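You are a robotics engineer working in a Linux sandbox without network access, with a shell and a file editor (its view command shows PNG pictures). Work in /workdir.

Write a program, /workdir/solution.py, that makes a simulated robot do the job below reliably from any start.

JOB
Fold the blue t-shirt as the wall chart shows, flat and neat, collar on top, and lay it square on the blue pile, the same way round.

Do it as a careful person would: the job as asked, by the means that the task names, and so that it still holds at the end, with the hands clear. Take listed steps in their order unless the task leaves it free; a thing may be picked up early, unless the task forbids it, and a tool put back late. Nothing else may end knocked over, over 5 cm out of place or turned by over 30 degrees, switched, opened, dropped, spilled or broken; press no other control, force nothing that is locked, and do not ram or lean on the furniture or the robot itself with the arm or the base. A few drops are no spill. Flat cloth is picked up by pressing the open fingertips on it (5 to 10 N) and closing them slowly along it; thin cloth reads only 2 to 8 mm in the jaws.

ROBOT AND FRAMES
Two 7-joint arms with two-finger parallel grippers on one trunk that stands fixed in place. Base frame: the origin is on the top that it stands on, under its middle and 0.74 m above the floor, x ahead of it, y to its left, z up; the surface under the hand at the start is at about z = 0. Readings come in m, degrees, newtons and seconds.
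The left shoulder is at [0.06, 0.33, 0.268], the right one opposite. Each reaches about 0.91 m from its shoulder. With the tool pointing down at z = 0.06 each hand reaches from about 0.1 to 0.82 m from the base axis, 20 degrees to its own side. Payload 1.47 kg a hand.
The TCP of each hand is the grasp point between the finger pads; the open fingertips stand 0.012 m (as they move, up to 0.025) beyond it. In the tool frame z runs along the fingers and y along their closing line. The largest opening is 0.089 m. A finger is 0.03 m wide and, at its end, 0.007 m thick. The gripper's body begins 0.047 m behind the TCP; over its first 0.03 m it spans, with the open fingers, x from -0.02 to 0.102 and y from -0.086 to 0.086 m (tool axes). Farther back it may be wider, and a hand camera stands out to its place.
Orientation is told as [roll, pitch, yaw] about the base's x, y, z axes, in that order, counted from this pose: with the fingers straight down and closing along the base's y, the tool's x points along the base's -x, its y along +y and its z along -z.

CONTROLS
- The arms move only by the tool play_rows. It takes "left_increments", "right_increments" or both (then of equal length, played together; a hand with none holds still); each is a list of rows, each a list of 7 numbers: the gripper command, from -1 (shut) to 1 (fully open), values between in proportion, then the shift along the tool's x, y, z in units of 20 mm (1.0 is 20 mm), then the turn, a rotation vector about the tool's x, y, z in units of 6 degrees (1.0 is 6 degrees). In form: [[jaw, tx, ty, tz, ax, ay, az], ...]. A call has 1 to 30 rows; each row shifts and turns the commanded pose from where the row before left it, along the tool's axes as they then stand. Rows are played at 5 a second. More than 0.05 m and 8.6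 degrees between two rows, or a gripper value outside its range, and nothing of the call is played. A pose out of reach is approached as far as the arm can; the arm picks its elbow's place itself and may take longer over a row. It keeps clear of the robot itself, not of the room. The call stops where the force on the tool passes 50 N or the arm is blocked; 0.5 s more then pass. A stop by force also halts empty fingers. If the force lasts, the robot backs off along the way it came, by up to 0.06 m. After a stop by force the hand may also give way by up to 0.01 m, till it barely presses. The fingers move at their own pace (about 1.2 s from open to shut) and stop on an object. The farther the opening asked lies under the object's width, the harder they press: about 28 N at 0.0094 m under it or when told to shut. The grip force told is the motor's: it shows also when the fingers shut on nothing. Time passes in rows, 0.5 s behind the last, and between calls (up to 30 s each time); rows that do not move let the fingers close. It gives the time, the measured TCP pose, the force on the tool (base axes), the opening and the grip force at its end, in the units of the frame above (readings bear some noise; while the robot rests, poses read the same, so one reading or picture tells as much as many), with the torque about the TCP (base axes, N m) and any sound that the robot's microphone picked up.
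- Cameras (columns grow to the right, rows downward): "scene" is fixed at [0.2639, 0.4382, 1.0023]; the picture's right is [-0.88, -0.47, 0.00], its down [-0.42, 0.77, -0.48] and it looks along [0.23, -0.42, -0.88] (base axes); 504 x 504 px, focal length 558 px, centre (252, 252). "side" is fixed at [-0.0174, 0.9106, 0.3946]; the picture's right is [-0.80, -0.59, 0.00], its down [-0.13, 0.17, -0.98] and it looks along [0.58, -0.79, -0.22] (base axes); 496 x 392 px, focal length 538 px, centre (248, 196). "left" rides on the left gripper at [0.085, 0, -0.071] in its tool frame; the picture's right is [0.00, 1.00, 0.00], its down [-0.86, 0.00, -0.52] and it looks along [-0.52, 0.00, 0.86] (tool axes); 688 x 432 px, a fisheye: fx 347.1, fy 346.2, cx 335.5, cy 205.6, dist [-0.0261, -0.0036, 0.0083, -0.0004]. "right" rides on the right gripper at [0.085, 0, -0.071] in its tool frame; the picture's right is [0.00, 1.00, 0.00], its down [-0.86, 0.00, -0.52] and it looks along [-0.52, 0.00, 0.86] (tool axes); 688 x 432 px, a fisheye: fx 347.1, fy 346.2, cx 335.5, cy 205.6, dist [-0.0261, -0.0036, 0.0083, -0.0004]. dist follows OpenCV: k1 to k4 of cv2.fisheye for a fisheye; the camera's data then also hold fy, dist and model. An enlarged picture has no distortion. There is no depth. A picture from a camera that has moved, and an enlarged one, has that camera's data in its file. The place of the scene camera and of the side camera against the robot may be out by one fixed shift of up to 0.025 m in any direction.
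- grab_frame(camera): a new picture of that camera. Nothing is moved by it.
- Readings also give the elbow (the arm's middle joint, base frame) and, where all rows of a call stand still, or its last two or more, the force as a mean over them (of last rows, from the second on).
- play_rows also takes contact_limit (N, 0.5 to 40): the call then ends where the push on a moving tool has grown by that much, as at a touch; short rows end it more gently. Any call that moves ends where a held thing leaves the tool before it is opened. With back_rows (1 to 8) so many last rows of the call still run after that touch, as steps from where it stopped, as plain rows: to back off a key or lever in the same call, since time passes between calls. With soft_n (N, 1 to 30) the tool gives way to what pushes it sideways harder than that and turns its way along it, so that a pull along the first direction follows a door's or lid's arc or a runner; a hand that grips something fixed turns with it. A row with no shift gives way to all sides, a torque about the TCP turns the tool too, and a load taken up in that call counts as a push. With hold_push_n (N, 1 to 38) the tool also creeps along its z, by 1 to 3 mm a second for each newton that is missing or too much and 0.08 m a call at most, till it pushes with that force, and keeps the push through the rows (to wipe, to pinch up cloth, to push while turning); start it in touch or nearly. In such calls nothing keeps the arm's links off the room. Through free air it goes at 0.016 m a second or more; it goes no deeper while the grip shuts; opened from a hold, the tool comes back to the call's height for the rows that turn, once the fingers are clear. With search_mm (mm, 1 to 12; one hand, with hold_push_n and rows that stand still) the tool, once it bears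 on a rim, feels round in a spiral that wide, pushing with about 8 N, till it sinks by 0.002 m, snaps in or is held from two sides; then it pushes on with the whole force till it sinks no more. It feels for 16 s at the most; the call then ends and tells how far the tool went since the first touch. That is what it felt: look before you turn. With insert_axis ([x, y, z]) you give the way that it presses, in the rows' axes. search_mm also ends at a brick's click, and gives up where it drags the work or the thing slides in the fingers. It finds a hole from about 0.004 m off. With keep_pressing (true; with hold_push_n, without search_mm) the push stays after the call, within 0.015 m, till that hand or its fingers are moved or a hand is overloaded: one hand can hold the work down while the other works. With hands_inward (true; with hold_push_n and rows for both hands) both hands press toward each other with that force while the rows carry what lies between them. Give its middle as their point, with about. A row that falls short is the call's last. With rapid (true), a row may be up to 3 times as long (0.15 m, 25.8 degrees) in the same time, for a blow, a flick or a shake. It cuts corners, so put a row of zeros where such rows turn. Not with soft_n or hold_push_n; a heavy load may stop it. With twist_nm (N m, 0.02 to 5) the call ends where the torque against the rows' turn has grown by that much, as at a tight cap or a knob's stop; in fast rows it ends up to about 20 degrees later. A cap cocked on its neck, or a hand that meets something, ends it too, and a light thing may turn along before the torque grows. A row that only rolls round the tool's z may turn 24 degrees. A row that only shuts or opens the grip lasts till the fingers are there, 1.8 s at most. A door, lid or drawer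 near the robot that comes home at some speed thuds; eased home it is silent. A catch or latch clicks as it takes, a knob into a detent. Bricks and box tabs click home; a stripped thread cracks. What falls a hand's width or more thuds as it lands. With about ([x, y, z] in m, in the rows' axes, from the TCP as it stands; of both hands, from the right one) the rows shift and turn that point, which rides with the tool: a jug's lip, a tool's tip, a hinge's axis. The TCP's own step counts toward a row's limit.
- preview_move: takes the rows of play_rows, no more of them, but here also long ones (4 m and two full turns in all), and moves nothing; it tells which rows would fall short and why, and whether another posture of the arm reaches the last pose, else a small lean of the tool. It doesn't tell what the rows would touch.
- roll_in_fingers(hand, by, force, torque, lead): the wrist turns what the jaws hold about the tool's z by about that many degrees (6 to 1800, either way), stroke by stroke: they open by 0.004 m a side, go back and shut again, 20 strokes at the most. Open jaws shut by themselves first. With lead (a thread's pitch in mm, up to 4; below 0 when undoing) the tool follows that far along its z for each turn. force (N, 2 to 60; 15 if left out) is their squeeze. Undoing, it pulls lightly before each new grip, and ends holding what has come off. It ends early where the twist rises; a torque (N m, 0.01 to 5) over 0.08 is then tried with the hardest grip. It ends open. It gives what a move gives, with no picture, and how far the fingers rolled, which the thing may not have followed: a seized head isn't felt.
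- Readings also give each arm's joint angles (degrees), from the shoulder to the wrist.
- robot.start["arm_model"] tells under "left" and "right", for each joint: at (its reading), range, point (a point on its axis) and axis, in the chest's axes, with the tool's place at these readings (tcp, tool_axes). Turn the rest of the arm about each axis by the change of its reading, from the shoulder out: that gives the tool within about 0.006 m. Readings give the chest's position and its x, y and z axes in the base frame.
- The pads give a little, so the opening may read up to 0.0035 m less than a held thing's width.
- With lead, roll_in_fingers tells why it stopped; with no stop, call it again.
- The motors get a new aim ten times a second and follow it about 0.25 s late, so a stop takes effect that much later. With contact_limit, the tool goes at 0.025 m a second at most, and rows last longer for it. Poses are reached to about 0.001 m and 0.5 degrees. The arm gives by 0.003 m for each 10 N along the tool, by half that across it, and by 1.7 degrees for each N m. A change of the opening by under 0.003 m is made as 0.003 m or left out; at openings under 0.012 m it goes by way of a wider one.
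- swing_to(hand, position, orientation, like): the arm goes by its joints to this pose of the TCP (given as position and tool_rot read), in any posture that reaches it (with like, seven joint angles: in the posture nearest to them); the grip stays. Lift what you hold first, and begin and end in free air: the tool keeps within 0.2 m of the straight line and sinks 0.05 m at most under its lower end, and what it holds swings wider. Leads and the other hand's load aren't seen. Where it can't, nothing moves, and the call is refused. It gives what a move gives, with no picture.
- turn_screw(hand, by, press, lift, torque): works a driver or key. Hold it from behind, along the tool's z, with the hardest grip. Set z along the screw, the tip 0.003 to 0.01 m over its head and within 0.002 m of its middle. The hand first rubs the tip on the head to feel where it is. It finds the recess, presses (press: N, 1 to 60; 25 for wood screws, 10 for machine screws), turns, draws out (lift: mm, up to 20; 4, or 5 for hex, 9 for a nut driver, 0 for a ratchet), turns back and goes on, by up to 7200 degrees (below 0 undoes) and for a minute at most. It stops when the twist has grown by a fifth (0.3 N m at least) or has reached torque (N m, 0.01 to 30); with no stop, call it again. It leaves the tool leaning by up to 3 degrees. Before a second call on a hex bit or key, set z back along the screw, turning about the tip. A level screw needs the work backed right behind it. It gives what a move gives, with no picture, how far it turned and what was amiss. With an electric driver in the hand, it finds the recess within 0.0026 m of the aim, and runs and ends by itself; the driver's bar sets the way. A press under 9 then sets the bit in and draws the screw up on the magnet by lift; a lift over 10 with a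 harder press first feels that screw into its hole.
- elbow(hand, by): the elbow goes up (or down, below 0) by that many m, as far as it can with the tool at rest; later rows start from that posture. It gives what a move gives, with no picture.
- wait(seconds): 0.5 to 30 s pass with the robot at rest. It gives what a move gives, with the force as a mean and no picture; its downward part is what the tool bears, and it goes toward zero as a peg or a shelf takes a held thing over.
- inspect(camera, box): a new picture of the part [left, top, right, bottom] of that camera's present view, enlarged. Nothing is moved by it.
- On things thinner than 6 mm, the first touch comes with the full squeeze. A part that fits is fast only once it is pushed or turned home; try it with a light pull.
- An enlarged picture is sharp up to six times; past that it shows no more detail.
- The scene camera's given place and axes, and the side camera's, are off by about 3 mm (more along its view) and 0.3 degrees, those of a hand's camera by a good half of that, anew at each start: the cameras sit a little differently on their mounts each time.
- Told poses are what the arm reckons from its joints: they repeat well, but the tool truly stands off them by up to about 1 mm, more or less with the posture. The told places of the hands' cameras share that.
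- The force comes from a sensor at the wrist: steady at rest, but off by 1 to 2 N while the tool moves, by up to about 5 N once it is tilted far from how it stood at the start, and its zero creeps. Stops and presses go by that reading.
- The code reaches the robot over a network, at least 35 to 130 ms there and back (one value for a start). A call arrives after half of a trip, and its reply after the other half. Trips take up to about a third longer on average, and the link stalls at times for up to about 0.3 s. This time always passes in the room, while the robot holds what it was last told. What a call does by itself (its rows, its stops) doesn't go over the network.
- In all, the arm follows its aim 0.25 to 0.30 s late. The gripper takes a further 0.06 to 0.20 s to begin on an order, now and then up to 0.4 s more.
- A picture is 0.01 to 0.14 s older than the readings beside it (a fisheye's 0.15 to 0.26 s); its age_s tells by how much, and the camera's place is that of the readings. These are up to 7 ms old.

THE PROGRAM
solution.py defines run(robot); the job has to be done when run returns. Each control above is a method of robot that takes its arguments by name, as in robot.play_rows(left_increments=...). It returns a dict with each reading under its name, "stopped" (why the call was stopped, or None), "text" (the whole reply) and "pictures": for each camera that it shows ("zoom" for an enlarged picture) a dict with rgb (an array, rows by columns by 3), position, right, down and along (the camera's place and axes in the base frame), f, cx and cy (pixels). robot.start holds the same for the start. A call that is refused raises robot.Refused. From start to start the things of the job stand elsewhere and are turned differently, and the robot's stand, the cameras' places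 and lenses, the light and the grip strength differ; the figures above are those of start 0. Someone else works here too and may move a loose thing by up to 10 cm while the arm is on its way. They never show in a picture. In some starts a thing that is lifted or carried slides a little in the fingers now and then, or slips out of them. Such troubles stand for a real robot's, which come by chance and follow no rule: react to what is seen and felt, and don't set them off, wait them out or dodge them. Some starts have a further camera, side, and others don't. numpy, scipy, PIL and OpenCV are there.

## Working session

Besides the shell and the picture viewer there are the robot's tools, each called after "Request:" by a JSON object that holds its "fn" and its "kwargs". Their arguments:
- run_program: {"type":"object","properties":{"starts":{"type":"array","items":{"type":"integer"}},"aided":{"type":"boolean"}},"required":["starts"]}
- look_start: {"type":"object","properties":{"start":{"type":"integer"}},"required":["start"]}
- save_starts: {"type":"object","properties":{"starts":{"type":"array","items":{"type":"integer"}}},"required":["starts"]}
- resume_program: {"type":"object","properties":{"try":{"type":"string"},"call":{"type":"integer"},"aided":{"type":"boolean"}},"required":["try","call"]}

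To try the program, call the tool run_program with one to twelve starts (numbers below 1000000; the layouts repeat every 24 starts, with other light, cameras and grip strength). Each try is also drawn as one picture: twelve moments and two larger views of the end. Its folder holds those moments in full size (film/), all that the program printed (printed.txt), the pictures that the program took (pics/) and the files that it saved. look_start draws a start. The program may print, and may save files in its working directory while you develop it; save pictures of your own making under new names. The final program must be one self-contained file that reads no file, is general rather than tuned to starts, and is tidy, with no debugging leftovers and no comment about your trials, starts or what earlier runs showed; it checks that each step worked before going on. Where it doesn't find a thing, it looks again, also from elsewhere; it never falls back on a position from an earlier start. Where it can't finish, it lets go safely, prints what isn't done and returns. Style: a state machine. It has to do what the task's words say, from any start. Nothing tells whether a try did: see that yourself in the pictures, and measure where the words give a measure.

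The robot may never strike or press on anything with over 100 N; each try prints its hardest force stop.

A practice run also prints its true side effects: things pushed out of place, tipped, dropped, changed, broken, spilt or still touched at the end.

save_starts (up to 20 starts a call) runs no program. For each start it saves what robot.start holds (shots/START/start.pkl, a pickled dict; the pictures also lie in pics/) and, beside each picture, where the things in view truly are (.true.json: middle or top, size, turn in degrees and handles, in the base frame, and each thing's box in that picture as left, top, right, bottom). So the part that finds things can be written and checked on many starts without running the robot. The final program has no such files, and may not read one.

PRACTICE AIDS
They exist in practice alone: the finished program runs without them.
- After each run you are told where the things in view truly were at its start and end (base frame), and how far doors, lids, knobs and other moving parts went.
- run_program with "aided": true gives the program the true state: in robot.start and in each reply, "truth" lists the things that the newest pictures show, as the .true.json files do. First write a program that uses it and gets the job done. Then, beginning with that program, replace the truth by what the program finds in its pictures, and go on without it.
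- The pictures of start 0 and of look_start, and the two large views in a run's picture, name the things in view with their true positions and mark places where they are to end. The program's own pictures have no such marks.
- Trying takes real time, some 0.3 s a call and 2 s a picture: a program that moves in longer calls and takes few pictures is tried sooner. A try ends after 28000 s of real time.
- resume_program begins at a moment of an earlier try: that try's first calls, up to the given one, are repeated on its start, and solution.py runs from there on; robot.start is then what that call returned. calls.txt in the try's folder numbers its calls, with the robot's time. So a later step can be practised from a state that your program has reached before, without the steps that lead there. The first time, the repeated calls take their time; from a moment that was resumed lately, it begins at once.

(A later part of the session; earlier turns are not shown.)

```bash
cd /workdir && cat lib/kin.py lib/moves.py
```

```text
def leaned(v, lean):
    """Vectors of an upright hand, once its fingers lean by lean (degrees toward x and y)."""
    w = np.radians(np.stack([lean[..., 1], -lean[..., 0], np.zeros_like(lean[..., 0])], -1))
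    a = np.linalg.norm(w, axis=-1, keepdims=True)
    wv = np.cross(w, v)
    return v + wv * np.sinc(a / np.pi) + np.cross(w, wv) * np.sinc(a / (2 * np.pi)) ** 2 / 2


def wrist_of(hand, p, fingers):
    back = p - 0.275 * fingers
    out = back - SHOULDER[hand]
    across = out - fingers * np.sum(out * fingers, -1, keepdims=True)
    return back - 0.076 * across / (length(across) + 1e-9)


def bearing_of(hand, p, lean):
    """The heading of the arm, from its shoulder to the back of the hand."""
    out = p - 0.275 * leaned(DOWN, lean) - SHOULDER[hand]
    return np.degrees(np.arctan2(out[..., 1], out[..., 0]))


def stretch(hand, p, lean):
    """How far the wrist is from the shoulder."""
    return length(wrist_of(hand, p, leaned(DOWN, lean)) - SHOULDER[hand])[..., 0]


def lean_to_reach(hand, p, lean, way):
    """Add to lean, along the level directions way, as little as brings p within easy reach."""
    lean = np.array(np.broadcast_to(lean, p.shape[:-1] + (2,)), float)
    way = np.broadcast_to(way, lean.shape)
    out = np.sum(way * (p - SHOULDER[hand])[..., :2], -1, keepdims=True)
    d = stretch(hand, p, lean)
    far, near = d > EASY_REACH[1], d < EASY_REACH[0]
    way = way * np.sign(out) * np.where(far, 2.0, -2.0)[..., None]
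    for _ in range(25):
        todo = far | near
        if not todo.any():
            break
        lean[todo] += way[todo]
        d[todo] = stretch(hand, p[todo], lean[todo])
        far, near = far & (d > EASY_REACH[1]), near & (d < EASY_REACH[0])
    return lean


DOWN = np.array([0.0, 0.0, -1.0])
UPRIGHT = np.zeros(2)
HOVER = np.array([0, 0, 0.09, 0, 0, 0])
REST = {"left": np.array([0.27, 0.24, 0.38]), "right": np.array([0.30, -0.24, 0.38])}
EASY_POSTURE = [15, -35, 0, 125, 0, 90, 15]
EASY_REACH = (0.18, 0.63)
TWIST = 155.0
AMPLE = 0.04
CAPS = (AMPLE, 0.025, 0.017, 0.015, 0.013, 0.011)
HAND_BALLS = np.array([(0, 0, -0.015, 0.02), (0, 0.035, -0.095, 0.033), (0, -0.035, -0.095, 0.033), (0.075, 0, -0.1, 0.033), (0, 0, -0.165, 0.045), (0, 0, -0.275, 0.045)])
RADII = np.r_[HAND_BALLS[:, 3], 0.05]
SLIM_RADII = np.array([0.01, 0.024, 0.024, 0.012, 0.032, 0.045, 0.047, 0.025, 0.025, 0.025, 0.025, 0.05, 0.05, 0.05], np.float32)


def balls(hand, q):
    """Middles of the balls that cover a hand at the poses q, then its arm. RADII hold toward the room, SLIM_RADII toward the robot."""
    p, lean = q[..., :3], q[..., 4:6]
    t = np.radians(q[..., 3])
    x, z = leaned(np.stack([np.cos(t), np.sin(t), 0 * t], -1), lean), leaned(DOWN, lean)
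    wrist = wrist_of(hand, p, z)
    d = np.maximum(length(wrist - SHOULDER[hand]), 0.06)
    line = (wrist - SHOULDER[hand]) / d
    up = line * line[..., 2:] * -1 - DOWN
    along = (0.298**2 - 0.351**2 + d**2) / (2 * d)
    elbow = SHOULDER[hand] + line * along + up / (length(up) + 1e-9) * np.sqrt(np.maximum(0.298**2 - along**2, 0))
    y = np.cross(z, x)
    return np.stack([p + a * x + b * y + c * z for a, b, c, _ in HAND_BALLS]
                    + [wrist + (elbow - wrist) * k / 5 for k in range(6)]
                    + [elbow + (SHOULDER[hand] - elbow) * k / 3 for k in (1, 2)], -2)


def at_rest(hand, q):
    """The hand's resting pose, with its wrist twisted as it is at the poses q."""
    turn = q[..., 3] - bearing_of(hand, q[..., :3], q[..., 4:]) + heading(REST[hand] - SHOULDER[hand])
    return np.r_[REST[hand], 0, 0, 0] + turn[..., None] * np.eye(6)[3]


def backed(q):
    """The pose q, drawn back along its fingers."""
    return q - np.r_[0.04 * leaned(DOWN, q[4:]), 0, 0, 0]


def swept(hand, q):
    """The balls of an arm all along its way from rest, through the poses q and back."""
    first, last = q[..., :1, :], q[..., -1:, :]
    way = np.concatenate([at_rest(hand, first), first + HOVER, q, last + HOVER, at_rest(hand, last)], -2)
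    legs = np.diff(way, axis=-2)
    return balls(hand, np.concatenate([way[..., :-1, :] + share * legs for share in (0, 1 / 3, 2 / 3)], -2)).astype(np.float32)


def apart(a, b):
    squares = np.sum(a * a, -1)[..., :, None] + np.sum(b * b, -1)[..., None, :] - 2 * a @ np.swapaxes(b, -1, -2)
    return (np.sqrt(np.abs(squares)) - SLIM_RADII[:, None] - SLIM_RADII).min((-3, -2, -1))


def from_robot(p):
    """How far points are from the arms' bases, the foot of the mast between them, and the mast, which leans back."""
    x, y, z = np.moveaxis(p, -1, 0)
    base = np.hypot(np.maximum(np.hypot(x - SHOULDER["left"][0], np.abs(y) - SHOULDER["left"][1]) - 0.082, 0), np.maximum(z - 0.32, 0))
    foot = np.hypot(np.maximum(np.hypot(x, y) - 0.062, 0), np.maximum(z - 0.125, 0))
    return np.minimum(np.minimum(base, foot), np.hypot(x + 0.22 * np.maximum(z - 0.1, 0), y) - 0.03)


def hand_path(room, hand, p, turn, lean):
    """Poses of a hand through the places p (..., stage, 3), the room that they leave to spare, and the balls swept.

    The first stage is a pinch: there the hand leans only so that both fingertips stay at one height.
    """
    pinch = np.arange(p.shape[-2]) == 0
    out = (p - SHOULDER[hand])[..., :2]
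    shy, ridge = room.shy[cell(p)] - out / length(out) * np.clip((0.21 - length(out)) * 400, 0, 42), toward(turn)
    shy -= p[..., :2] / length(p[..., :2]) * np.clip((0.15 - length(p * [1, 1, 0.5])) * 400, 0, 28)
    lean = lean + np.where(pinch[:, None], ridge * np.sum(shy * ridge, -1, keepdims=True), shy)
    lean = lean_to_reach(hand, p, lean, np.where(pinch[:, None], ridge, out / length(out)))
    d, tilt = stretch(hand, p, lean), length(lean)[..., 0]
    p = p - DOWN * 0.014 * np.abs(np.sin(np.radians(np.sum(lean * ridge, -1, keepdims=True))))
    bearing = bearing_of(hand, p, lean)
    twist = turn - bearing
    twist = twist - twist[..., :1] + wrap(twist[..., :1])
    q = np.concatenate([p, (np.clip(twist, -TWIST, TWIST) + bearing)[..., None], lean], -1)
    cover = swept(hand, q)
    spare = np.min([3 * (0.645 - d), 3 * (d - 0.15), (np.where(pinch, 45, 70) - tilt) * 0.0015,
                    np.where(pinch, 0.01 * (TWIST - np.abs(twist)), 0.0005 * (TWIST + 60 - np.abs(twist)))], 0).min(-1)
    ends = cover[..., :7, :]
    clear = np.minimum(room.from_tall[cell(ends)] - RADII, from_robot(ends) - SLIM_RADII[:7]).min((-2, -1))
    clear = np.minimum(clear, length(ends[..., 5, :2] - SHOULDER[hand][:2]).min((-2, -1)) - 0.09)
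    return q, np.minimum(np.minimum(spare, clear), AMPLE) - np.abs(twist).max(-1) * 1e-5, cover


def lone_paths(room, hand, p, turn, lean=UPRIGHT, sides=(0, 180)):
    """Ways for one hand while the other rests, each as its poses and the room to spare."""
    other = HANDS[hand == "left"]
    idle = balls(other, np.r_[REST[other], 0, 0, 0]).astype(np.float32)
    ways = []
    for side in sides:
        q, spare, cover = hand_path(room, hand, p, turn + side, lean)
        ways.append(({hand: q}, np.minimum(np.minimum(spare, apart(cover, idle) - 0.01), CAPS[2 * (side % 180 > 0)]) + 0.01 * spare))
    return ways


def pair_paths(room, left, right, line, lean=UPRIGHT, sides=(0, 180)):
    """Ways for both hands, with line the heading from the right one to the left one, each as their poses and the room to spare."""
    ways = []
    for splay in (0, 14) if length(left - right).min() < 0.2 else (0,):
        lefts = [(side, *hand_path(room, "left", left, line + side, lean - splay * toward(line))) for side in sides]
        rights = [(side, *hand_path(room, "right", right, line + side, lean + splay * toward(line))) for side in sides]
        for l_side, l, l_spare, l_cover in lefts:
            for r_side, r, r_spare, r_cover in rights:
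                spare = np.minimum(np.minimum(l_spare, r_spare), apart(l_cover, r_cover))
                cap = CAPS[2 * (l_side % 180 > 0) + 2 * (r_side % 180 > 0) + (splay > 0)]
                ways.append(({"left": l, "right": r}, np.minimum(spare, cap) + 0.01 * (l_spare + r_spare)))
    return ways


def most(ways):
    return np.max([spare for _, spare in ways], 0)


ANY_SIDE = (0, 90, 180, 270)
CREASE = FOLDED[1] / 2
SIDE_BITE, HEM_BITE, PACKET_BITE = 0.018, 0.02, 0.025
HEM_INSET, PACKET_INSET = 0.015, 0.025
TAUT = 0.002


def in_frames(frames, pts):
    """Points (stage, 3) of each of the frames (..., 3) in the base frame."""
    pts = np.asarray(pts, float)
    xy = frames[..., None, :2] + turned(pts[:, :2], frames[..., 2:])
    return np.concatenate([xy, np.broadcast_to(pts[:, 2:], xy.shape[:-1] + (1,))], -1)


def line_of(deg):
    """A heading from the right hand to the left one, counted so that it never jumps while the arms are uncrossed."""
    return (deg + 90) % 360 - 90


def lay_stages(hang, drag=0.04):
    """The way of a hand that lays cloth of this length down along x, ending at the origin."""
    return np.array([(hang + drag + 0.02, 0, hang + 0.02), (0.05, 0, 0.035), (0, 0, 0.012)])


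def cover(polygon):
    """Points on the rim of a shape and inside it."""
    rim = resample(np.asarray(polygon, float), 0.035, closed=True)
    return np.vstack([rim, polygon, (rim[::2] + rim.mean(0)) / 2, (3 * rim[1::2] + rim.mean(0)) / 4, rim.mean(0)])


def overall(must, *wishes):
    """One score from the room that a move leaves and the room left for what is to follow."""
    terms = np.minimum([must, *wishes], 0.03)
    return terms.min(0) + 0.1 * terms.sum(0) - (must < 0.003)


def either_hand(room, a, b, line, lean=UPRIGHT, sides=(0, 180)):
    """Ways for the hands along a and b, whichever takes which; line is the heading from b to a."""
    line = line + np.zeros(a.shape[:-1])
    return pair_paths(room, a, b, line, lean, sides) + pair_paths(room, b, a, line + 180, lean, sides)


def side_fold(room, poses, side, starts=((0.017, BODY - SIDE_BITE), (0.31, 0.18)), ends=(0.046, 0.005), sides=(0, 180)):
    """Ways to take one side of the shirt by hem and sleeve, at starts, and to lay it over as far as ends."""
    arcs = []
    for (u, v), end in zip(starts, ends):
        rise = 0.35 * (v - end)
        arcs.append(in_frames(poses, [(u, side * (v + share * (end - v)), z) for share, z in ((0, 0.003), (0.33, 0.003 + rise), (0.67, 0.011 + rise), (1, 0.011))]))
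    return either_hand(room, arcs[1], arcs[0], poses[..., 2:], sides=sides)


def hem_fold(room, poses, starts=((HEM_BITE, CREASE - HEM_INSET), (HEM_BITE, HEM_INSET - CREASE)), end=(LENGTH - 0.045, 0.0)):
    """Ways to take the hem by its corners, at starts, and to lay its middle on end."""
    half = (starts[0][1] - starts[1][1]) / 2 + TAUT
    arcs = []
    for (u, v), side in zip(starts, (1, -1)):
        far, to = end[0] - u, end[1] + side * half
        arcs.append(in_frames(poses, [(u, v, 0.004), (u + 0.004, v + side * TAUT, 0.022), (u + 0.42 * far, (v + to) / 2, 0.42 * far),
                                      (u + 0.58 * far, (v + to) / 2, 0.42 * far), (end[0] - 0.03, to, 0.044), (end[0], to, 0.014)]))
    lean = toward(poses[..., 2:]) * np.array([10, 10, 0, 0, 0, 0])[:, None]
    return either_hand(room, *arcs, poses[..., 2:] + 90, lean)


def packet_lay(room, poses, floor, targets, level, flip, size=FOLDED, starts=((PACKET_BITE, CREASE - PACKET_INSET), (PACKET_BITE, PACKET_INSET - CREASE))):
    """Ways to lift the folded shirt by its fold and lay it on targets, turned over if flip.

    poses are at the middle of the fold and targets at the middle of the shirt; floor and level are their heights.
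    """
    hang = size[0] - PACKET_BITE
    high = hang + PILE_TOP + 0.02
    rest, drag = PACKET_BITE + 0.003 - size[0] / 2, 0.05
    poses, targets = np.broadcast_arrays(poses, targets)
    arcs = []
    for (u, v), side in zip(starts, (1, -1)):
        wide = v + side * TAUT
        to = -wide if flip else wide
        up = [(u, v, floor + 0.006), (u + 0.01, wide, floor + 0.025), (u + 0.6 * hang, wide, floor + 0.75 * hang), (u + 0.8 * hang, wide, high)]
        down = [(rest + hang + drag, to, high), (rest + hang + drag - 0.02, to, level + hang - 0.01), (rest + drag + 0.03, to, level + 0.054), (rest, to, level + 0.014)]
        arcs.append(np.concatenate([in_frames(poses, up), in_frames(targets, down)], -2))
    lines = np.where(np.arange(8) < 4, line_of(poses[..., 2:] + (-90 if flip else 90)), line_of(targets[..., 2:] + 90))
    return pair_paths(room, *(arcs[::-1] if flip else arcs), lines)


def draw_ways(room, pose, targets, grips):
    """Ways to slide the cloth from pose to targets by the two points grips of its leading edge."""
    middle = np.array([LENGTH / 2, 0])
    shares, heights = np.array([0, 0.03, 0.5, 0.97, 1]), np.array([0.004, 0.014, 0.014, 0.014, 0.01])
    turn = pose[2] + shares * wrap(targets[:, 2:] - pose[2])
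    centre = placed(middle, pose) + shares[:, None] * (targets[:, None, :2] + turned(middle, targets[:, 2:]) - placed(middle, pose))
    a, b = (np.dstack([centre + turned(grip - middle, turn), heights + 0 * turn]) for grip in np.asarray(grips))
    return either_hand(room, a, b, turn + heading(np.subtract(*grips)))


def packet_pose(poses):
    """The middle of the fold, once the hem of a shirt in these poses is up at its collar."""
    return np.concatenate([poses[..., :2] + turned([LENGTH - FOLDED[0], 0], poses[..., 2]), poses[..., 2:]], -1)


def folds(room, poses, pile, sides=(1, -1)):
    """The ways for the steps of the chart still to do, with the shirt face down in these poses and these sides still out."""
    return [*(side_fold(room, poses, side) for side in sides), hem_fold(room, poses), packet_lay(room, packet_pose(poses), 0.0, pile, PILE_TOP, True)]


def prospects(room, poses, pile, sides=(1, -1)):
    """The room that the next fold leaves in these poses, and a smaller sum for the steps after it."""
    spares = np.array([most(ways) for ways in folds(room, poses, pile, sides)])
    spares[:len(sides)] = -np.sort(-spares[:len(sides)], 0)
    return spares[0], np.array([0.6, 0.45, 0.3])[-len(spares) + 1:] @ (np.clip(spares[1:], -0.01, 0.018) - 0.018)


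def shape_with(sides):
    """The shirt's outline while these sides are still out."""
    return np.clip(WHOLE, [0, -0.205 if -1 in sides else -CREASE], [LENGTH, 0.205 if 1 in sides else CREASE])


class Hold:
    """The shirt as it hangs from two points of its pattern: x runs down, y toward the left hand's point."""

    def __init__(self, left, right):
        self.middle, self.across = (left + right) / 2, unit(left - right)
        self.sense = np.sign((np.array([LENGTH / 2, 0]) - self.middle) @ turned(self.across, -90))
        self.down = turned(self.across, -90) * self.sense

    def __call__(self, pts):
        return (pts - self.middle) @ np.array([self.down, self.across]).T

    def laid(self, frames, side):
        """Poses of the pattern once it is laid in the frames, the left hand on this side of their x."""
        origin = frames[..., :2] + turned(self(np.zeros(2)) * [1, side], frames[..., 2])
        return np.concatenate([origin, wrap(frames[..., 2:] + heading([self.down[0], side * self.across[0]]))], -1)

    def frames(self, poses, side):
        """The frames in which to lay the shirt for its pattern to get these poses."""
        own = self.laid(np.zeros(3), side)
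        turn = poses[..., 2] - own[2]
        return np.concatenate([poses[..., :2] - turned(own[:2], turn), turn[..., None]], -1)


class Table:
    """Where cloth can lie, and the berths: poses in which the shirt can be folded and turned onto the pile."""

    def __init__(self, room, pile):
        self.room, self.pile = room, pile
        self.free = np.minimum(room.from_any, signed_distance(filled(placed(rectangle(FOLDED + 0.015), pile))))
        reached = [(hand, (u, 0), 0.75) for hand in HANDS for u in (0, 0.31)]
        poses, fit = self.spots(shape_with((1, -1)), np.arange(60, 301, 10.0), reached, keep=60)
        first, later = np.concatenate([prospects(room, part, pile) for part in np.array_split(poses, 10)], 1)
        worth = np.minimum(np.minimum(first, 2 * fit), 0.025) + later + 0.1 * fit - 3e-5 * np.abs(poses[:, 2] - 180)
        best = np.argsort(-worth)[:160]
        self.berths, self.worth = poses[best], worth[best]
        log("BERTHS", len(poses), *[f"{poses[k]} {first[k]:.3f} {later[k]:.3f} {fit[k]:.3f} |" for k in best[[0, 20, -1]]])  #DEV

    def fit(self, shape, frames):
        """The room that a shape has in each of the frames."""
        return np.minimum(self.free[cell(frames[..., None, :2] + turned(cover(shape), frames[..., 2:]))].min(-1), 0.03)

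    def spots(self, shape, headings, reached, keep=10):
        """For each heading the frames in which a shape has most room, and that room.

        reached lists hands, the points of the frame that they have to get to, and how far they may stretch for it.
        """
        xy = GRID[::10, ::10][self.free[::10, ::10] > 0]
        frames = np.concatenate([np.broadcast_to(xy, (len(headings), *xy.shape)), np.broadcast_to(np.reshape(headings, (-1, 1, 1)), (len(headings), len(xy), 1))], -1)
        fit = rank = np.array([self.fit(shape, row) for row in frames])
        for hand, point, far in reached:
            p = frames[..., :2] + turned(point, frames[..., 2])
            d = length(p - SHOULDER[hand][:2])[..., 0]
            rank = np.min([rank, 0.5 * (far - d), d - 0.12, length(p)[..., 0] - 0.07, self.room.from_tall[cell(p)] - 0.025], 0)
        rank = rank - 0.03 * length(frames[..., :2] + turned(np.mean(shape, 0), frames[..., 2]) - [0.38, 0.1])[..., 0]
        best = np.arange(len(headings))[:, None], np.argsort(-rank, 1)[:, :keep]
        good = rank[best] > rank.max() - 0.07
        return frames[best][good], fit[best][good]
```

```bash
cd /workdir && cat lib/arms.py lib/mock.py t6.py
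```

```text
class Mishap(Exception):
    """A move did not go as it should; the shirt has to be looked at anew."""


class Unfinished(Exception):
    """The job cannot be brought to its end."""


class Arms:
    """Both arms. A pose is x, y, z of the shut fingertips, turn (heading of the camera's side), lean toward x, lean toward y."""

    def __init__(self, robot):
        self.robot = robot
        self.now = dict(robot.start)
        self.gap = {hand: OPEN for hand in HANDS}
        self.n = 0  #DEV

    def call(self, name, **arguments):
        reply = getattr(self.robot, name)(**arguments)
        self.now.update(reply)
        self.n += 1  #DEV
        if name not in ("grab_frame", "preview_move"): r = self.now; log(f"#{self.n} [{time.time()-T0:.0f}s t={r['time']:.1f}] {where(name)}", (reply.get('stopped') or '')[:90], *[f"| {h[0]} {self.pose(h)[:3]} {np.round(self.pose(h)[3:6]).astype(int)} F{r[h+'_wrist_force']} w{r[h+'_opening']*1000:.1f}" for h in HANDS])  #DEV
        return reply

    def picture(self, hand):
        return self.call("grab_frame", camera=hand)["pictures"][hand]

    def axes(self, hand):
        return Rot.from_euler("xyz", self.now[hand + "_tool_rot"], degrees=True).as_matrix() @ np.diag([-1.0, 1.0, -1.0])

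    def pose(self, hand):
        R = self.axes(hand)
        p = self.now[hand + "_position"] + TIP * R[:, 2]
        lean = unit(R[:2, 2]) * np.degrees(np.arctan2(np.hypot(*R[:2, 2]), -R[2, 2]))
        turn = heading(leaned(R[:, 0], -lean))
        rough = bearing_of(hand, p, lean) + SIDE[hand] * self.now[hand + "_joint angles"][6]
        return np.array([*p, rough + wrap(turn - rough), *lean])

    def holds(self, hand):
        return 0.0012 < self.now[hand + "_opening"] < 0.018

    def rows(self, hand, poses, gaps):
        p, R = np.array(self.now[hand + "_position"]), self.axes(hand)
        rows = []
        for q, gap in zip(poses, gaps):
            Q = tool_axes(q[3], q[4:])
            tcp = q[:3] - TIP * Q[:, 2]
            rows.append([float(np.clip(2 * gap / OPEN - 1, -1, 1)), *(R.T @ (tcp - p) / 0.02).tolist(), *(Rot.from_matrix(R.T @ Q).as_rotvec(degrees=True) / 6).tolist()])
            p, R = tcp, Q
        return rows

    def can(self, paths):
        """Whether the arms can go from rest through these poses and lift off again."""
        rows = {hand + "_increments": self.rows(hand, [at_rest(hand, q[0]), q[0] + HOVER, *q, backed(q[-1]) + HOVER / 2], [0.03] * 30) for hand, q in paths.items()}
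        try:
            text = self.call("preview_move", **rows)["text"]
        except self.robot.Refused:
            log("   preview refused", sys.exc_info()[1])  #DEV
            return True
        if "fall short" in text: log("   no:", text[:230].replace("\n", " "))  #DEV
        return "fall short" not in text

    def move(self, ways, gap=None, step=0.045, ease=1, rest=0):
        """Take each hand through its poses, the hands keeping time, and tell whether they arrived.

        ease rounds the way off over so many rows. Where cloth slips from one hand, the move goes on.
        """
        ways = {hand: np.vstack([self.pose(hand), way]) for hand, way in ways.items()}
        legs = np.stack([np.diff(way, axis=0) for way in ways.values()])
        clock = np.r_[0, np.cumsum(np.maximum(length(legs[..., :3]) / step, length(legs[..., 3:]) / 8.0).max(0) + 1e-3)]
        ticks = np.linspace(0, clock[-1], int(np.ceil(clock[-1])) + 1)
        ticks = np.r_[[0] * (ease - 1), ticks[1:], [clock[-1]] * (ease - 1 + rest)]
        paths = {hand: np.stack([np.convolve(np.interp(ticks, clock, v), np.ones(ease) / ease, "valid") for v in way.T], -1) for hand, way in ways.items()}
        if gap is not None:
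            self.gap.update({hand: gap for hand in ways})
        first = slips = 0
        while first <= len(ticks) - ease:
            part = {hand: path[first:first + 30] for hand, path in paths.items()}
            try:
                stopped = self.call("play_rows", **{hand + "_increments": self.rows(hand, q, [self.gap[hand]] * 30) for hand, q in part.items()})["stopped"]
            except self.robot.Refused:
                log("   REFUSED", sys.exc_info()[1])  #DEV
                return False
            miss = np.max([length((q - self.pose(hand)) * [1, 1, 1, 0.002, 0.002, 0.002])[:, 0] for hand, q in part.items()], 0)
            if miss[-1] > 0.006: log("   short", round(miss[-1], 4), [np.round(self.now[h + "_joint angles"]) for h in ways])  #DEV
            if stopped and "left the tool" in stopped and slips < 2:
                first, slips = first + int(np.argmin(miss)), slips + 1
            elif stopped or miss[-1] > 0.02:
                return False
            else:
                first += 30
        return True

    def must(self, ways, **how):
        if not self.move(ways, **how):
            raise Mishap("a hand did not get where it should")

    def spin(self, turns):
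        """Roll the hands about their fingers to these turns."""
        by = {hand: turn - self.pose(hand)[3] for hand, turn in turns.items()}
        count = int(np.ceil(max(map(abs, by.values())) / 23.0))
        if count > 1:
            self.call("play_rows", **{hand + "_increments": [[min(2 * self.gap[hand] / OPEN - 1, 1), 0, 0, 0, 0, 0, -angle / count / 6]] * count for hand, angle in by.items()})

    def rest(self):
        """Bring both hands to their resting poses, open, with the elbows up."""
        def away():
            return [hand for hand in HANDS if np.linalg.norm(self.pose(hand)[:3] - REST[hand]) > 0.01]

        if away() and not self.move({hand: at_rest(hand, self.pose(hand)) for hand in away()}, gap=OPEN):
            for hand in away() * 2:
                q = self.pose(hand)
                q[2] = max(q[2], 0.15)
                q[3] -= 0.2 * SIDE[hand] * self.now[hand + "_joint angles"][6]
                self.move({hand: q})
                self.move({hand: at_rest(hand, q)})
        for hand in HANDS:
            joints = self.now[hand + "_joint angles"]
            if hand in away() or max(abs(joints[2]), abs(joints[4])) > 45:
                log("POSTURE", hand, joints)  #DEV
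                self.untangle(hand)
        if away():
            raise Unfinished("an arm cannot get back to its resting pose")
        self.spin({hand: 0.0 for hand in HANDS})

    def untangle(self, hand):
        """Swing an arm into its usual posture, by way of a higher place if the straight way is shut."""
        for rise in (0.0, 0.12, 0.24):
            try:
                self.call("swing_to", hand=hand, position=(REST[hand] + [0, 0, TIP + rise]).tolist(), orientation=[0, 0, 0], like=EASY_POSTURE)
            except self.robot.Refused:
                log("   swing refused", sys.exc_info()[1])  #DEV
                continue
            if rise:
                self.move({hand: [*REST[hand], 0, 0, 0]})
            return

    def take(self, paths, inward, share, gap=0.04):
        """Pinch the cloth at the first pose of each path. With a share of 1 the inner finger stays put and the outer one sweeps."""
        sweeps = {}
        for hand, q in paths.items():
            closing = toward(q[0, 3] + 90)
            drop = abs(np.sin(np.radians(closing @ q[0, 4:])))
            sweeps[hand] = np.r_[closing * np.clip(2 * closing @ inward[hand], -1, 1) * share, -drop, 0, 0, 0] * gap / 2
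        down = {hand: q[0] - sweeps[hand] for hand, q in paths.items()}
        self.spin({hand: at_rest(hand, q[0])[3] for hand, q in paths.items()})
        self.must({hand: [q + HOVER, q + HOVER / 4] for hand, q in down.items()}, gap=gap)
        shut = np.r_[0, 0, np.linspace(0, 1, 6)]
        for _ in range(2):
            self.must(down, step=0.012)
            self.call("play_rows", hold_push_n=7.0, **{hand + "_increments": self.rows(hand, self.pose(hand) + shut[:, None] * sweeps[hand], gap * (1 - shut)) for hand in down})
            self.gap.update({hand: 0.0 for hand in down})
            down = {hand: q + [*0.009 * inward[hand], 0, 0, 0, 0] for hand, q in down.items() if not self.holds(hand)}
            if not down:
                return
            log("MISSED", *down)  #DEV
            self.must({hand: [self.pose(hand) + HOVER / 4, q + HOVER / 4] for hand, q in down.items()}, gap=gap, step=0.012)
        raise Mishap("the fingers found no cloth")

    def let_go(self, hands, way=UPRIGHT, wipe=0.0, gap=0.024):
        """Open the fingers, wipe the edge that they held flat along way, and lift them off. Tells whether all still held cloth."""
        held = all(map(self.holds, hands))
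        self.move({hand: self.pose(hand) + [*way * min(wipe, gap / 2), 0, 0, 0, 0] for hand in hands}, gap=gap)
        wiped = {hand: self.pose(hand) + [*way * max(wipe - gap / 2, 0), 0.15 * wipe, 0, 0, 0] for hand in hands}
        if not self.move({hand: [q, backed(q), backed(q) + HOVER / 2] for hand, q in wiped.items()}, step=0.03):
            for hand, q in wiped.items():
                self.move({hand: backed(q) + HOVER / 2}, step=0.03)
        if not held: log("LOST")  #DEV
        return held

    def carry(self, paths, **how):
        """Take the cloth along the paths; where that fails, bring it back to where it was taken."""
        if not self.move({hand: q[1:] for hand, q in paths.items()}, **how):
            self.move({hand: q[0] + HOVER / 3 for hand, q in paths.items()}, ease=2, step=0.03)
            raise Mishap("a hand did not get where it should")
"""kinematic mock: perfect arms, synthetic pictures; scripted shirt shapes"""
import numpy as np, cv2, json, sys, importlib.util
from scipy.spatial.transform import Rotation as Rot
from lib import dev as D
class Mock:
    class Refused(Exception): pass
    def __init__(s, n, shapes):
        s.start=D.start(n); s.start['truth']=D.truth(n); s.shapes=shapes; s.k=-1; s.t=0; s.n=n
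        s.p={h:np.array(s.start[h+'_position'],float) for h in D.HANDS}
        s.R={h:Rot.from_euler('xyz',s.start[h+'_tool_rot'],degrees=True).as_matrix()@np.diag([-1.,1,-1]) for h in D.HANDS}
        s.j7={h:s.start[h+'_joint angles'][6] for h in D.HANDS}; s.w={h:.0888 for h in D.HANDS}
        v=D.View(D.survey(n)[:2]); s.bg=v.rgb.copy(); s.bare=np.median(v.rgb[v.bare],0)
        s.bg[(D.GRID[...,1]<-0.4)&(D.GRID[...,0]<0.5)]=s.bare
        s.sv=D.survey(n)
        T=[t for t in D.truth(n) if t['name']=='blue t-shirt'][0]; s.heap=D.length(D.GRID-T['centre'][:2])[...,0]<0.135
        s.dropped=[]
    def tw(s,h):
        R=s.R[h]; lean=D.unit(R[:2,2])*np.degrees(np.arctan2(np.hypot(*R[:2,2]),-R[2,2])); return D.heading(D.leaned(R[:,0],-lean))-D.heading(s.p[h]-0.25*R[:,2]-D.SHOULDER[h])
    def rep(s):
        r={'time':s.t,'stopped':None,'text':''}
        for h in D.HANDS:
            r[h+'_position']=s.p[h].tolist(); r[h+'_tool_rot']=Rot.from_matrix(s.R[h]@np.diag([-1.,1,-1])).as_euler('xyz',degrees=True).tolist()
            r[h+'_opening']=max(s.w[h],.003); r[h+'_joint angles']=[0,0,0,0,0,0,s.j7[h]]; r[h+'_wrist_force']=[0,0,0]
        return r
    def play_rows(s,**kw):
        n=set(); opened=[]
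        for h in D.HANDS:
            rows=kw.get(h+'_increments')
            if rows is None: continue
            json.dumps(rows); n.add(len(rows)); assert 1<=len(rows)<=30
            for r in rows:
                r=np.array(r); assert -1<=r[0]<=1 and np.linalg.norm(r[1:4])*.02<=.05,r
                assert np.linalg.norm(r[4:])*6<=(24 if not r[1:6].any() else 8.6),r
                a=s.tw(h); s.p[h]=s.p[h]+s.R[h]@r[1:4]*.02; s.R[h]=s.R[h]@Rot.from_rotvec(r[4:]*6,degrees=True).as_matrix()
                s.j7[h]+=D.SIDE[h]*D.wrap(s.tw(h)-a)
                pass
                w=(r[0]+1)/2*.0888
                if s.w[h]<.001<w: opened.append(h)
                s.w[h]=w
        assert len(n)==1; s.t+=n.pop()*.2+.6
        if opened: s.k+=1; s.dropped=[s.p[h][:2].copy() for h in opened]
        return s.rep()
    def swing_to(s,**kw): return s.rep()
    def preview_move(s,**kw):
        json.dumps(kw); assert len({len(v) for v in kw.values()})==1
        return {'stopped':None,'text':'every row is in reach','pictures':{}}
    def grab_frame(s,camera):
        if camera=='side': raise s.Refused()
        h=camera; c=dict(s.sv[0]); R=s.R[h]; c.update(position=s.p[h]+R@[.085,0,-.071],right=R@[0,1,0],down=R@[-.856,0,-.517],along=R@[-.517,0,.856])
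        top=s.bg.copy()
        if s.k>=0:
            top[s.heap]=s.bare; top[D.filled(s.shapes(s))]=(25,35,90)
        u,v=np.meshgrid(np.arange(688.),np.arange(432.)); x=(u-c['cx'])/c['f']; y=(v-c['cy'])/c['fy']; rd=np.hypot(x,y); th=rd.copy()
        for _ in range(4): th=rd/np.polyval([*c['dist'][::-1],1],th**2)
        d=np.stack([x*np.sin(th)/(rd+1e-9),y*np.sin(th)/(rd+1e-9),np.cos(th)],-1)@np.array([c['right'],c['down'],c['along']])
        P=c['position']+d*(-c['position'][2]/np.minimum(d[...,2:],-1e-3)); ij=((P[...,:2]-D.ORIGIN)/D.CELL).astype(np.float32)
        c['rgb']=cv2.remap(top.astype(np.uint8),ij[...,1],ij[...,0],cv2.INTER_LINEAR)
        return dict(s.rep(),pictures={h:c})
def program():
    spec=importlib.util.spec_from_file_location('sol','/workdir/solution.py'); m=importlib.util.module_from_spec(spec); spec.loader.exec_module(m); return m
import sys,os,time
from lib.mock import *
from lib.dev import *
def test(n):
    P=program(); S={}
    look=P.Job.look
    def mylook(self,over,*a):
        f1=sys._getframe(1); f2=f1.f_back; last=self.done[-1]; name=f1.f_code.co_name; S['ink']=None
        if name=='lay':
            fr=f1.f_locals['frame']
            if last=='string': poly=placed([(-0.02,-0.02),(0.25,-0.07),(0.44,-0.03),(0.46,0.0),(0.25,0.07),(-0.02,0.02)],fr)
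            elif last=='spread':
                h=Hold(np.array([0.02,0.14]),np.array([0.32,-0.225])); q=h(resample(WHOLE,0.01))
                if h(np.array([[LENGTH,0]]))[0,0]<0: q[:,0]*=-1
                q[:,0]=np.maximum(q[:,0],-0.01); poly=placed(q*[1,1 if n%2 else -1],fr)
            else:
                pose,up=f2.f_locals['expected']; pose=pose+[.005,-.004,1.5]
                poly=placed(shape_with((1,-1)) if last in('hem','berth') else np.minimum(WHOLE,[0.33,1]) if last=='top' else WHOLE,pose)
                if up: S['ink']=pose
        elif name=='check_folds': poly=placed(shape_with(self.sides),f1.f_locals['pose'])
        elif name=='draw': poly=placed(shape_with(self.sides),f1.f_locals['target'])
        elif name=='check_packet': poly=placed(rectangle(FOLDED)+[FOLDED[0]/2,0],f1.f_locals['pose'])
        else: poly=S.get('poly')
        S['poly']=poly
        look(self,over,*a)
        if S['ink'] is not None: self.view.gold=filled(placed(rectangle([.05,.09])+WORD,S['ink']))
    P.Job.look=mylook
    if os.path.exists('log.txt'): os.remove('log.txt')
    t=time.time(); M=Mock(n,lambda M:S['poly'])
    try: P.run(M)
    except Exception: pass
    print('=====',n,round(time.time()-t),'s',round(M.t),'sim')
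    L=[l for l in open('log.txt') if not l.startswith(('#','LOOK','END'))]
    if len(sys.argv)==2: print(''.join(re.sub(' +',' ',l)[:200].rstrip()+'\n' for l in L[:70]))
    else:
        out=[]
        for l in L:
            w=l.split(); g=re.findall(r'\[[^\]]*\]',l)
            if not w: continue
            if w[0]=='STRING': out.append('str')
            elif w[0]=='RELAY': out.append(w[1]+(g[2] if w[1]=='berth' else ''))
            elif w[0]=='FOLD': out.append(' '.join(w[1:4 if w[1]=='side' else 2]))
            elif w[0] in('DRAW','SHIFT'): out.append(l.strip())
            elif w[0] in('TURN','UNFINISHED','ONPILE'): out.append(w[0])
            elif w[0] in('Traceback',): out.append(''.join(L[-5:]))
        print(re.sub(' +',' ',' | '.join(out[:22])).replace('0.','.'))
os.chdir('v')
for n in sys.argv[1:]: test(int(n))
```

```bash
cd /workdir && sed -n 212,238p lib/job3.py; cat lib/dev.py lib/runs.py z.py t.py sq.py; python3 sq.py 016; grep -c MISSED runs/016*/log.txt
```

```text
        for paths, spare in pair_paths(self.room, middles + out, middles - out, lines, sides=ANY_SIDE):
            score = overall(spare, *wishes) - 3e-5 * np.abs(lines[:, -1] - 90)
            options += [(score[k], {hand: q[k] for hand, q in paths.items()}, frames[k]) for k in np.argsort(-score)[[0, len(score) // 16]]]
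        return sorted(options, key=lambda option: -option[0])[:5]

    def lay_spots(self, shape, half, side):
        """Frames in which cloth of this shape can be laid from two points 2 * half apart, and its room in them."""
        ends = ((lay_stages(shape[:, 0].max())[0, 0], 0.8), (0, 0.82))
        reached = [(hand, (x, side * SIDE[hand] * half), far) for hand in HANDS for x, far in ends]
        return self.table.spots(shape * [1, side], np.arange(0, 201, 10.0) - 90 * side, reached, keep=8)

    def can_take(self, left, right):
        return self.graspable(np.array([*(left + right) / 2, line_of(heading(left - right)) - 90]), (0, np.linalg.norm(left - right) / 2)) > 0.003

    def lay(self, paths, inward, share, frame):
        self.arms.take(paths, inward, share)
        self.arms.carry({hand: q[:3] for hand, q in paths.items()}, ease=5)
        self.arms.carry({hand: q[[0, 3, 4]] for hand, q in paths.items()}, ease=3, step=0.04)
        self.arms.let_go(paths, -toward(frame[2]), 0.02 * (len(paths) - 1))
        self.look(placed((0.2, 0), frame))
        self.released = [q[-1, :2] for q in paths.values()]

    def spread(self):
        """Lift the shirt by the two ends of the line that it lies in, and lay it down spread."""
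        self.step("spread")
        rim = self.shirt.pts[::2]
        tips = rim[list(np.unravel_index(np.argmax(length(rim[:, None] - rim)), (len(rim), len(rim))))]
import json,pickle,sys,glob,os
for _f in ('head','see','shirt','pile','kin','moves','arms'): exec(open(f'/workdir/lib/{_f}.py').read())
from lib.mont import mont
def load(f):
    f=f.replace('.png','').replace('.json','')
    c=json.load(open(f+'.json')); c['rgb']=cv2.imread(f+'.png')[...,::-1].copy(); return c
def start(s): return pickle.load(open(f'/workdir/shots/{s}/start.pkl','rb'))
def truth(s): return json.load(open(f'/workdir/shots/{s}/pics/000_scene.true.json'))['things']
def show(im,box=(0.0,0.85,-0.5,0.7),k=1.0,marks=(),text=None):
    """grid image -> display (up=+x,left=+y), bgr"""
    i0,j0=cell(np.array([box[0],box[2]])); i1,j1=cell(np.array([box[1],box[3]]))
    o=cv2.resize(np.ascontiguousarray(np.clip(im,0,255).astype(np.uint8)[i0:i1,j0:j1][::-1,::-1,::-1]),None,fx=k,fy=k,interpolation=cv2.INTER_CUBIC if k>=1 else cv2.INTER_AREA)
    for pts,col in marks:
        for p in np.atleast_2d(pts):
            cv2.circle(o,(int(((j1-1)-(p[1]-ORIGIN[1])/CELL+.5)*k),int(((i1-1)-(p[0]-ORIGIN[0])/CELL+.5)*k)),(0 if k<1.2 else 1) if np.ndim(pts)>1 else 3,col,-1)
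    for n,t in enumerate((text or '').split('\n')): cv2.putText(o,t,(3,14+15*n),0,0.45,(0,0,255),1)
    return o
SURVEYS=[0,1,2,4,6,8,11,16,19,20,21,22]
def survey(s):
    if s not in SURVEYS: return [load(f) for f in looks(f'008_start{s}')[0]]
    return [load(f'/workdir/runs/007_start{s}/pics/{n}') for n in ('005_left','008_left','006_right','009_right')]
import re,ast
def looks(run):
    fs=sorted(glob.glob(f'/workdir/runs/{run}/pics/*_left.json')+glob.glob(f'/workdir/runs/{run}/pics/*_right.json'))
    hi=[f for f in fs if not os.path.basename(f).startswith('000') and json.load(open(f))['position'][2]>0.4]
    return [(hi[i],hi[i+1]) for i in range(0,len(hi)-1,2)]
def looklines(run):
    out=[]
    for l in open(f'/workdir/runs/{run}/log.txt'):
        if l.startswith('LOOK'):
            m=re.search(r'(\[\[.*\]\]) (\[.*\]) (\S+) (\S+)',l)
            out.append((np.array(ast.literal_eval(m[1])),np.array(ast.literal_eval(m[2])),float(m[3])) if m else None)
    return out
def bright(rgb,g=0.6): return 255*(np.clip(rgb,0,255)/255)**g
from lib.dev import *
def pics(run):
    fs=sorted(f for f in glob.glob(f'/workdir/runs/{run}/pics/*.json') if not os.path.basename(f).startswith('000') and 'true' not in f)
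    fs.sort(key=lambda f:int(os.path.basename(f).split('_')[0]))
    return [(int(os.path.basename(f).split('_')[0])-k-1,f) for k,f in enumerate(fs)]
def nums(l): return [np.array(x.replace(',',' ').split(),float) for x in re.findall(r'\[([-\d\. ,e]*)\]',l)]
def events(run):
    P=pics(run); out=[]; n=0; k=0
    for l in open(f'/workdir/runs/{run}/log.txt'):
        if l[0]=='#': n=int(l.split()[0][1:]); k+=l.split()[3].endswith('/pictures')
        if l.startswith(('LOOK','END')):
            m=re.search(r'(\[\[.*\]\]) (\[.*\]) (\S+) (\S+)',l) if l[0]=='L' else None
            T=(np.array(ast.literal_eval(m[1])),np.array(ast.literal_eval(m[2])),float(m[3]),float(m[4])) if m else None
            if l[0]=='E':
                t=[t for t in ast.literal_eval(l[4:]) if t['name']=='blue t-shirt']
                if t: t=t[0]; T=(np.array(t['own_corners']),np.array(t['neck']),t['lies_open'],t['top_z'])
            out.append(dict(n=n,pair=[f for c,f in P[k-2:k]],T=T,lines=[l],calls=[],pile=nums(l)[0] if l[0]=='L' else out[-1]['pile']))
        elif out: out[-1]['calls' if l[0]=='#' else 'lines'].append(l); 
    return out
def tile(run,i,e,k=0.8,box=(0.05,0.78,-0.3,0.55)):
    v=View([load(f) for f in e['pair']]); T=e['T']
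    marks=[(T[0][0],(0,0,255)),(T[0][1],(0,0,255)),(T[0][2],(0,255,0)),(T[0][3],(0,255,0)),(T[1],(0,255,255))] if T else []
    marks=[(p[:2],c) for p,c in marks]; a=[]; sc=''
    for l in e['lines']:
        w=l.split()
        if w[0]=='JUDGE': sc=w[1][:4]
        if w[0] in('RELAY','FOLD'): a.append(' '.join(w[1:2]) if w[0]=='RELAY' else 'F'+w[1])
        elif w[0] in('STRING','DRAW','TURN','SHIFT','LOST','MISSED','MISHAP'): a.append(w[0][:4])
    for l in e['calls']:
        if '/take' in l or ' take ' in l:
            for m in re.finditer(r'\| [lr] \[([^\]]*)\] \[[^\]]*\] F\[[^\]]*\] w([\d\.]+)',l):
                p=np.array(m[1].split(),float)
                if float(m[2])<20 and p[2]<0.08: marks.append((p[:2],(255,255,255)))
    return show(bright(v.rgb),box=box,k=k,marks=marks,text=f'{run[9:]} i{i} #{e["n"]} {sc}\n'+' '.join(a))
from lib.runs import *
# z.py RUN out s:i ...  close-ups at native resolution
ims=[]; S=float(os.environ.get('S',0.3)); Z=float(os.environ.get('Z',0.005)); N=int(os.environ.get('N',480))
for a in sys.argv[3:]:
    w=a.split(':'); run=f'{sys.argv[1]}_start{w[0]}'; E=events(run); e=E[int(w[1])]; T=e['T']
    onp=e['lines'][0][0]=='E'
    c=e['pile'][:2] if onp else (T[0][:,:2].mean(0)+T[1][:2]*0.4)/1.4; th=e['pile'][2] if onp else 0; z=0.055 if onp else Z
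    g=np.moveaxis(np.mgrid[S:-S:N*1j,S:-S:N*1j],0,-1); P=np.dstack([placed(g,[*c,th]),np.full((N,N),z)])
    im=np.zeros((N,N,3),np.float32); best=np.zeros((N,N))
    for f in e['pair']:
        cam=load(f); uv=project(cam,P).astype(np.float32); room=np.minimum(uv[...,1]-2,FINGER_ROW-uv[...,1])
        t=cv2.remap(cam['rgb'],uv[...,0],uv[...,1],cv2.INTER_CUBIC); im[room>best]=t[room>best]; best=np.maximum(best,room)
    o=np.ascontiguousarray(np.clip(bright(im,0.55)*1.25,0,255).astype(np.uint8)[...,::-1])
    px=lambda p:tuple(np.rint((S-local(p[:2],[*c,th]))/(2*S)*N).astype(int)[::-1].tolist())
    if T:
        for p,col in zip([*T[0],T[1]],[(0,0,255)]*2+[(0,255,0)]*2+[(0,255,255)]): cv2.circle(o,px(p),2,col,-1)
    if onp: cv2.polylines(o,[np.array([px(p) for p in placed(rectangle([.229,.189]),e['pile'])])],True,(255,255,255),1)
    cv2.putText(o,f'{a} top {T[3] if T else ""}',(3,14),0,0.5,(0,0,255),1); ims.append(o)
mont(ims,f'v/{sys.argv[2]}.png',int(os.environ.get('C',4)),N)
from lib.runs import *
# t.py RUN out start[:first[:last]] ...
ims=[]; k=float(os.environ.get('K',0.75)); cols=int(os.environ.get('C',6))
for a in sys.argv[3:]:
    w=a.split(':'); run=f'{sys.argv[1]}_start{w[0]}'; E=list(enumerate(events(run)))
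    if len(w)>1: E=E[int(w[1]):int(w[2])+1 if len(w)>2 else None]
    ims+=[tile(run,i,e,k) for i,e in E]
mont(ims,f'v/{sys.argv[2]}.png',cols,ims[0].shape[0])
import sys,re,glob
for d in sorted(glob.glob(f'runs/{sys.argv[1]}_start*'),key=lambda d:int(d.split('start')[1])):
    if len(sys.argv)>2 and d.split('start')[1] not in sys.argv[2:]: continue
    out=[]
    for l in open(d+'/log.txt'):
        w=l.split()
        if not w: continue
        if w[0]=='STRING': out.append('str')
        elif w[0]=='RELAY': out.append(w[1])
        elif w[0]=='JUDGE': out.append('('+(w[1][1:] if w[1]!='unknown' else '?')+')')
        elif w[0]=='FOLD': out.append('F'+(w[2] if w[1]=='side' else 'hem'))
        elif w[0] in('DRAW','SHIFT','TURN','UNFINISHED','ONPILE','MISHAP','LOST','MISSED','POSTURE','PILE','PACKET','Traceback'): out.append(w[0])
        elif w[0][0]=='#' and re.search(r'force|block',l): out.append('!')
    last=[l for l in open(d+'/log.txt') if l[0]=='#'][-1].split()
    print(d.split('start')[1],int(d.split('start')[1])%24,last[1],last[2],' '.join(out))
24 0 [3021s t=523.0] (?) str MISSED (?) str (?) spread LOST (?) str (?) spread MISSED MISSED MISHAP LOST (?) str MISSED MISSED MISHAP LOST (?) str MISSED MISSED MISHAP LOST (?) str (?) spread (.46) top (.59) berth POSTURE (.73) F1 DRAW DRAW F-1 Fhem MISSED PACKET TURN UNFINISHED
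25 1 [3434s t=414.9] (?) str POSTURE (?) spread (?) str (?) str (?) spread (.36) top ! MISHAP POSTURE (.27) side (?) str (?) spread (?) str (?) spread ! ! POSTURE ! UNFINISHED
28 4 [3109s t=488.1] (?) str (?) str (?) spread (?) str (?) str (?) spread (.36) top (.55) hem (.59) berth (.66) F1 (.44) side (.82) berth ! MISHAP LOST (.82) berth ! MISHAP LOST (.82) berth ! MISHAP LOST (.82) berth (.78) F1 DRAW UNFINISHED
29 5 [3049s t=446.0] (?) str (?) str (.27) top (.48) top POSTURE (.62) hem (.86) berth POSTURE (.83) F1 F-1 Fhem PACKET TURN ONPILE TURN ! MISHAP PILE (?) str MISSED MISSED MISHAP LOST (?) str ! MISHAP LOST (?) str MISSED MISSED MISHAP LOST (?) str ! MISHAP UNFINISHED
32 8 [3222s t=551.5] (?) str (?) str (.35) top POSTURE (.31) side (.53) berth POSTURE (.53) side (.59) side (.76) side (.71) side (.76) berth POSTURE (.63) top (.58) berth (.8) F1 DRAW F-1 ! MISHAP LOST (.55) side ! MISHAP LOST (.56) side ! MISHAP UNFINISHED
33 9 [4071s t=579.3] (?) str (?) str (.27) side (.5) top (.5) berth (.79) F1 F-1 Fhem PACKET TURN ! MISHAP (?) str (?) str (?) spread (?) str (?) str (?) spread (.4) top (.58) berth (.81) F-1 F1 UNFINISHED
34 10 [3632s t=538.1] (?) str (?) str (.34) top (?) str (?) str (?) spread (.59) hem (.81) berth MISSED (.48) top (.54) berth (.73) F-1 MISHAP LOST (.75) F1 F-1 Fhem MISSED ! PACKET TURN ONPILE TURN ONPILE TURN ONPILE
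35 11 [3608s t=546.1] ! (?) str (?) spread (.26) side (.3) berth ! MISHAP LOST (.3) berth MISSED LOST (?) str PILE (?) spread (.55) berth (.82) F1 F-1 DRAW Fhem ! MISHAP ! ! LOST (.31) side (.59) side (.92) berth (.74) berth (.55) top (.51) berth UNFINISHED
39 15 [3651s t=597.4] (?) str (?) str (.27) top (?) str (?) str (?) spread (.35) side (.65) side POSTURE (.76) side (.83) F1 DRAW DRAW DRAW F-1 MISHAP LOST (.6) berth (.53) side POSTURE (.77) berth (.52) top (.57) side UNFINISHED
42 18 [1677s t=288.1] (?) str (?) str (?) spread (.41) top (.56) berth (.77) F1 DRAW F-1 MISSED MISHAP POSTURE POSTURE UNFINISHED
43 19 [3676s t=596.8] (?) str (?) str (?) spread (.33) hem (.75) top (.54) berth POSTURE (.77) F1 DRAW F-1 MISHAP LOST (.59) side (.61) side (.7) top (.61) berth (.91) F1 DRAW F-1 Fhem PACKET TURN ONPILE TURN UNFINISHED
45 21 [3499s t=541.3] (?) str MISSED (?) str (.25) top POSTURE (.29) side (.48) berth (.55) berth (.62) berth (.52) side POSTURE (.61) side MISHAP (.39) side MISHAP (.49) side (.33) berth (.41) top (.42) berth (.6) berth (.57) side MISSED MISSED MISHAP LOST (.58) side UNFINISHED
runs/016_start24/log.txt:8
runs/016_start25/log.txt:0
runs/016_start28/log.txt:0
runs/016_start29/log.txt:4
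runs/016_start32/log.txt:0
runs/016_start33/log.txt:0
runs/016_start34/log.txt:2
runs/016_start35/log.txt:1
runs/016_start39/log.txt:0
runs/016_start42/log.txt:1
runs/016_start43/log.txt:0
runs/016_start45/log.txt:3
```

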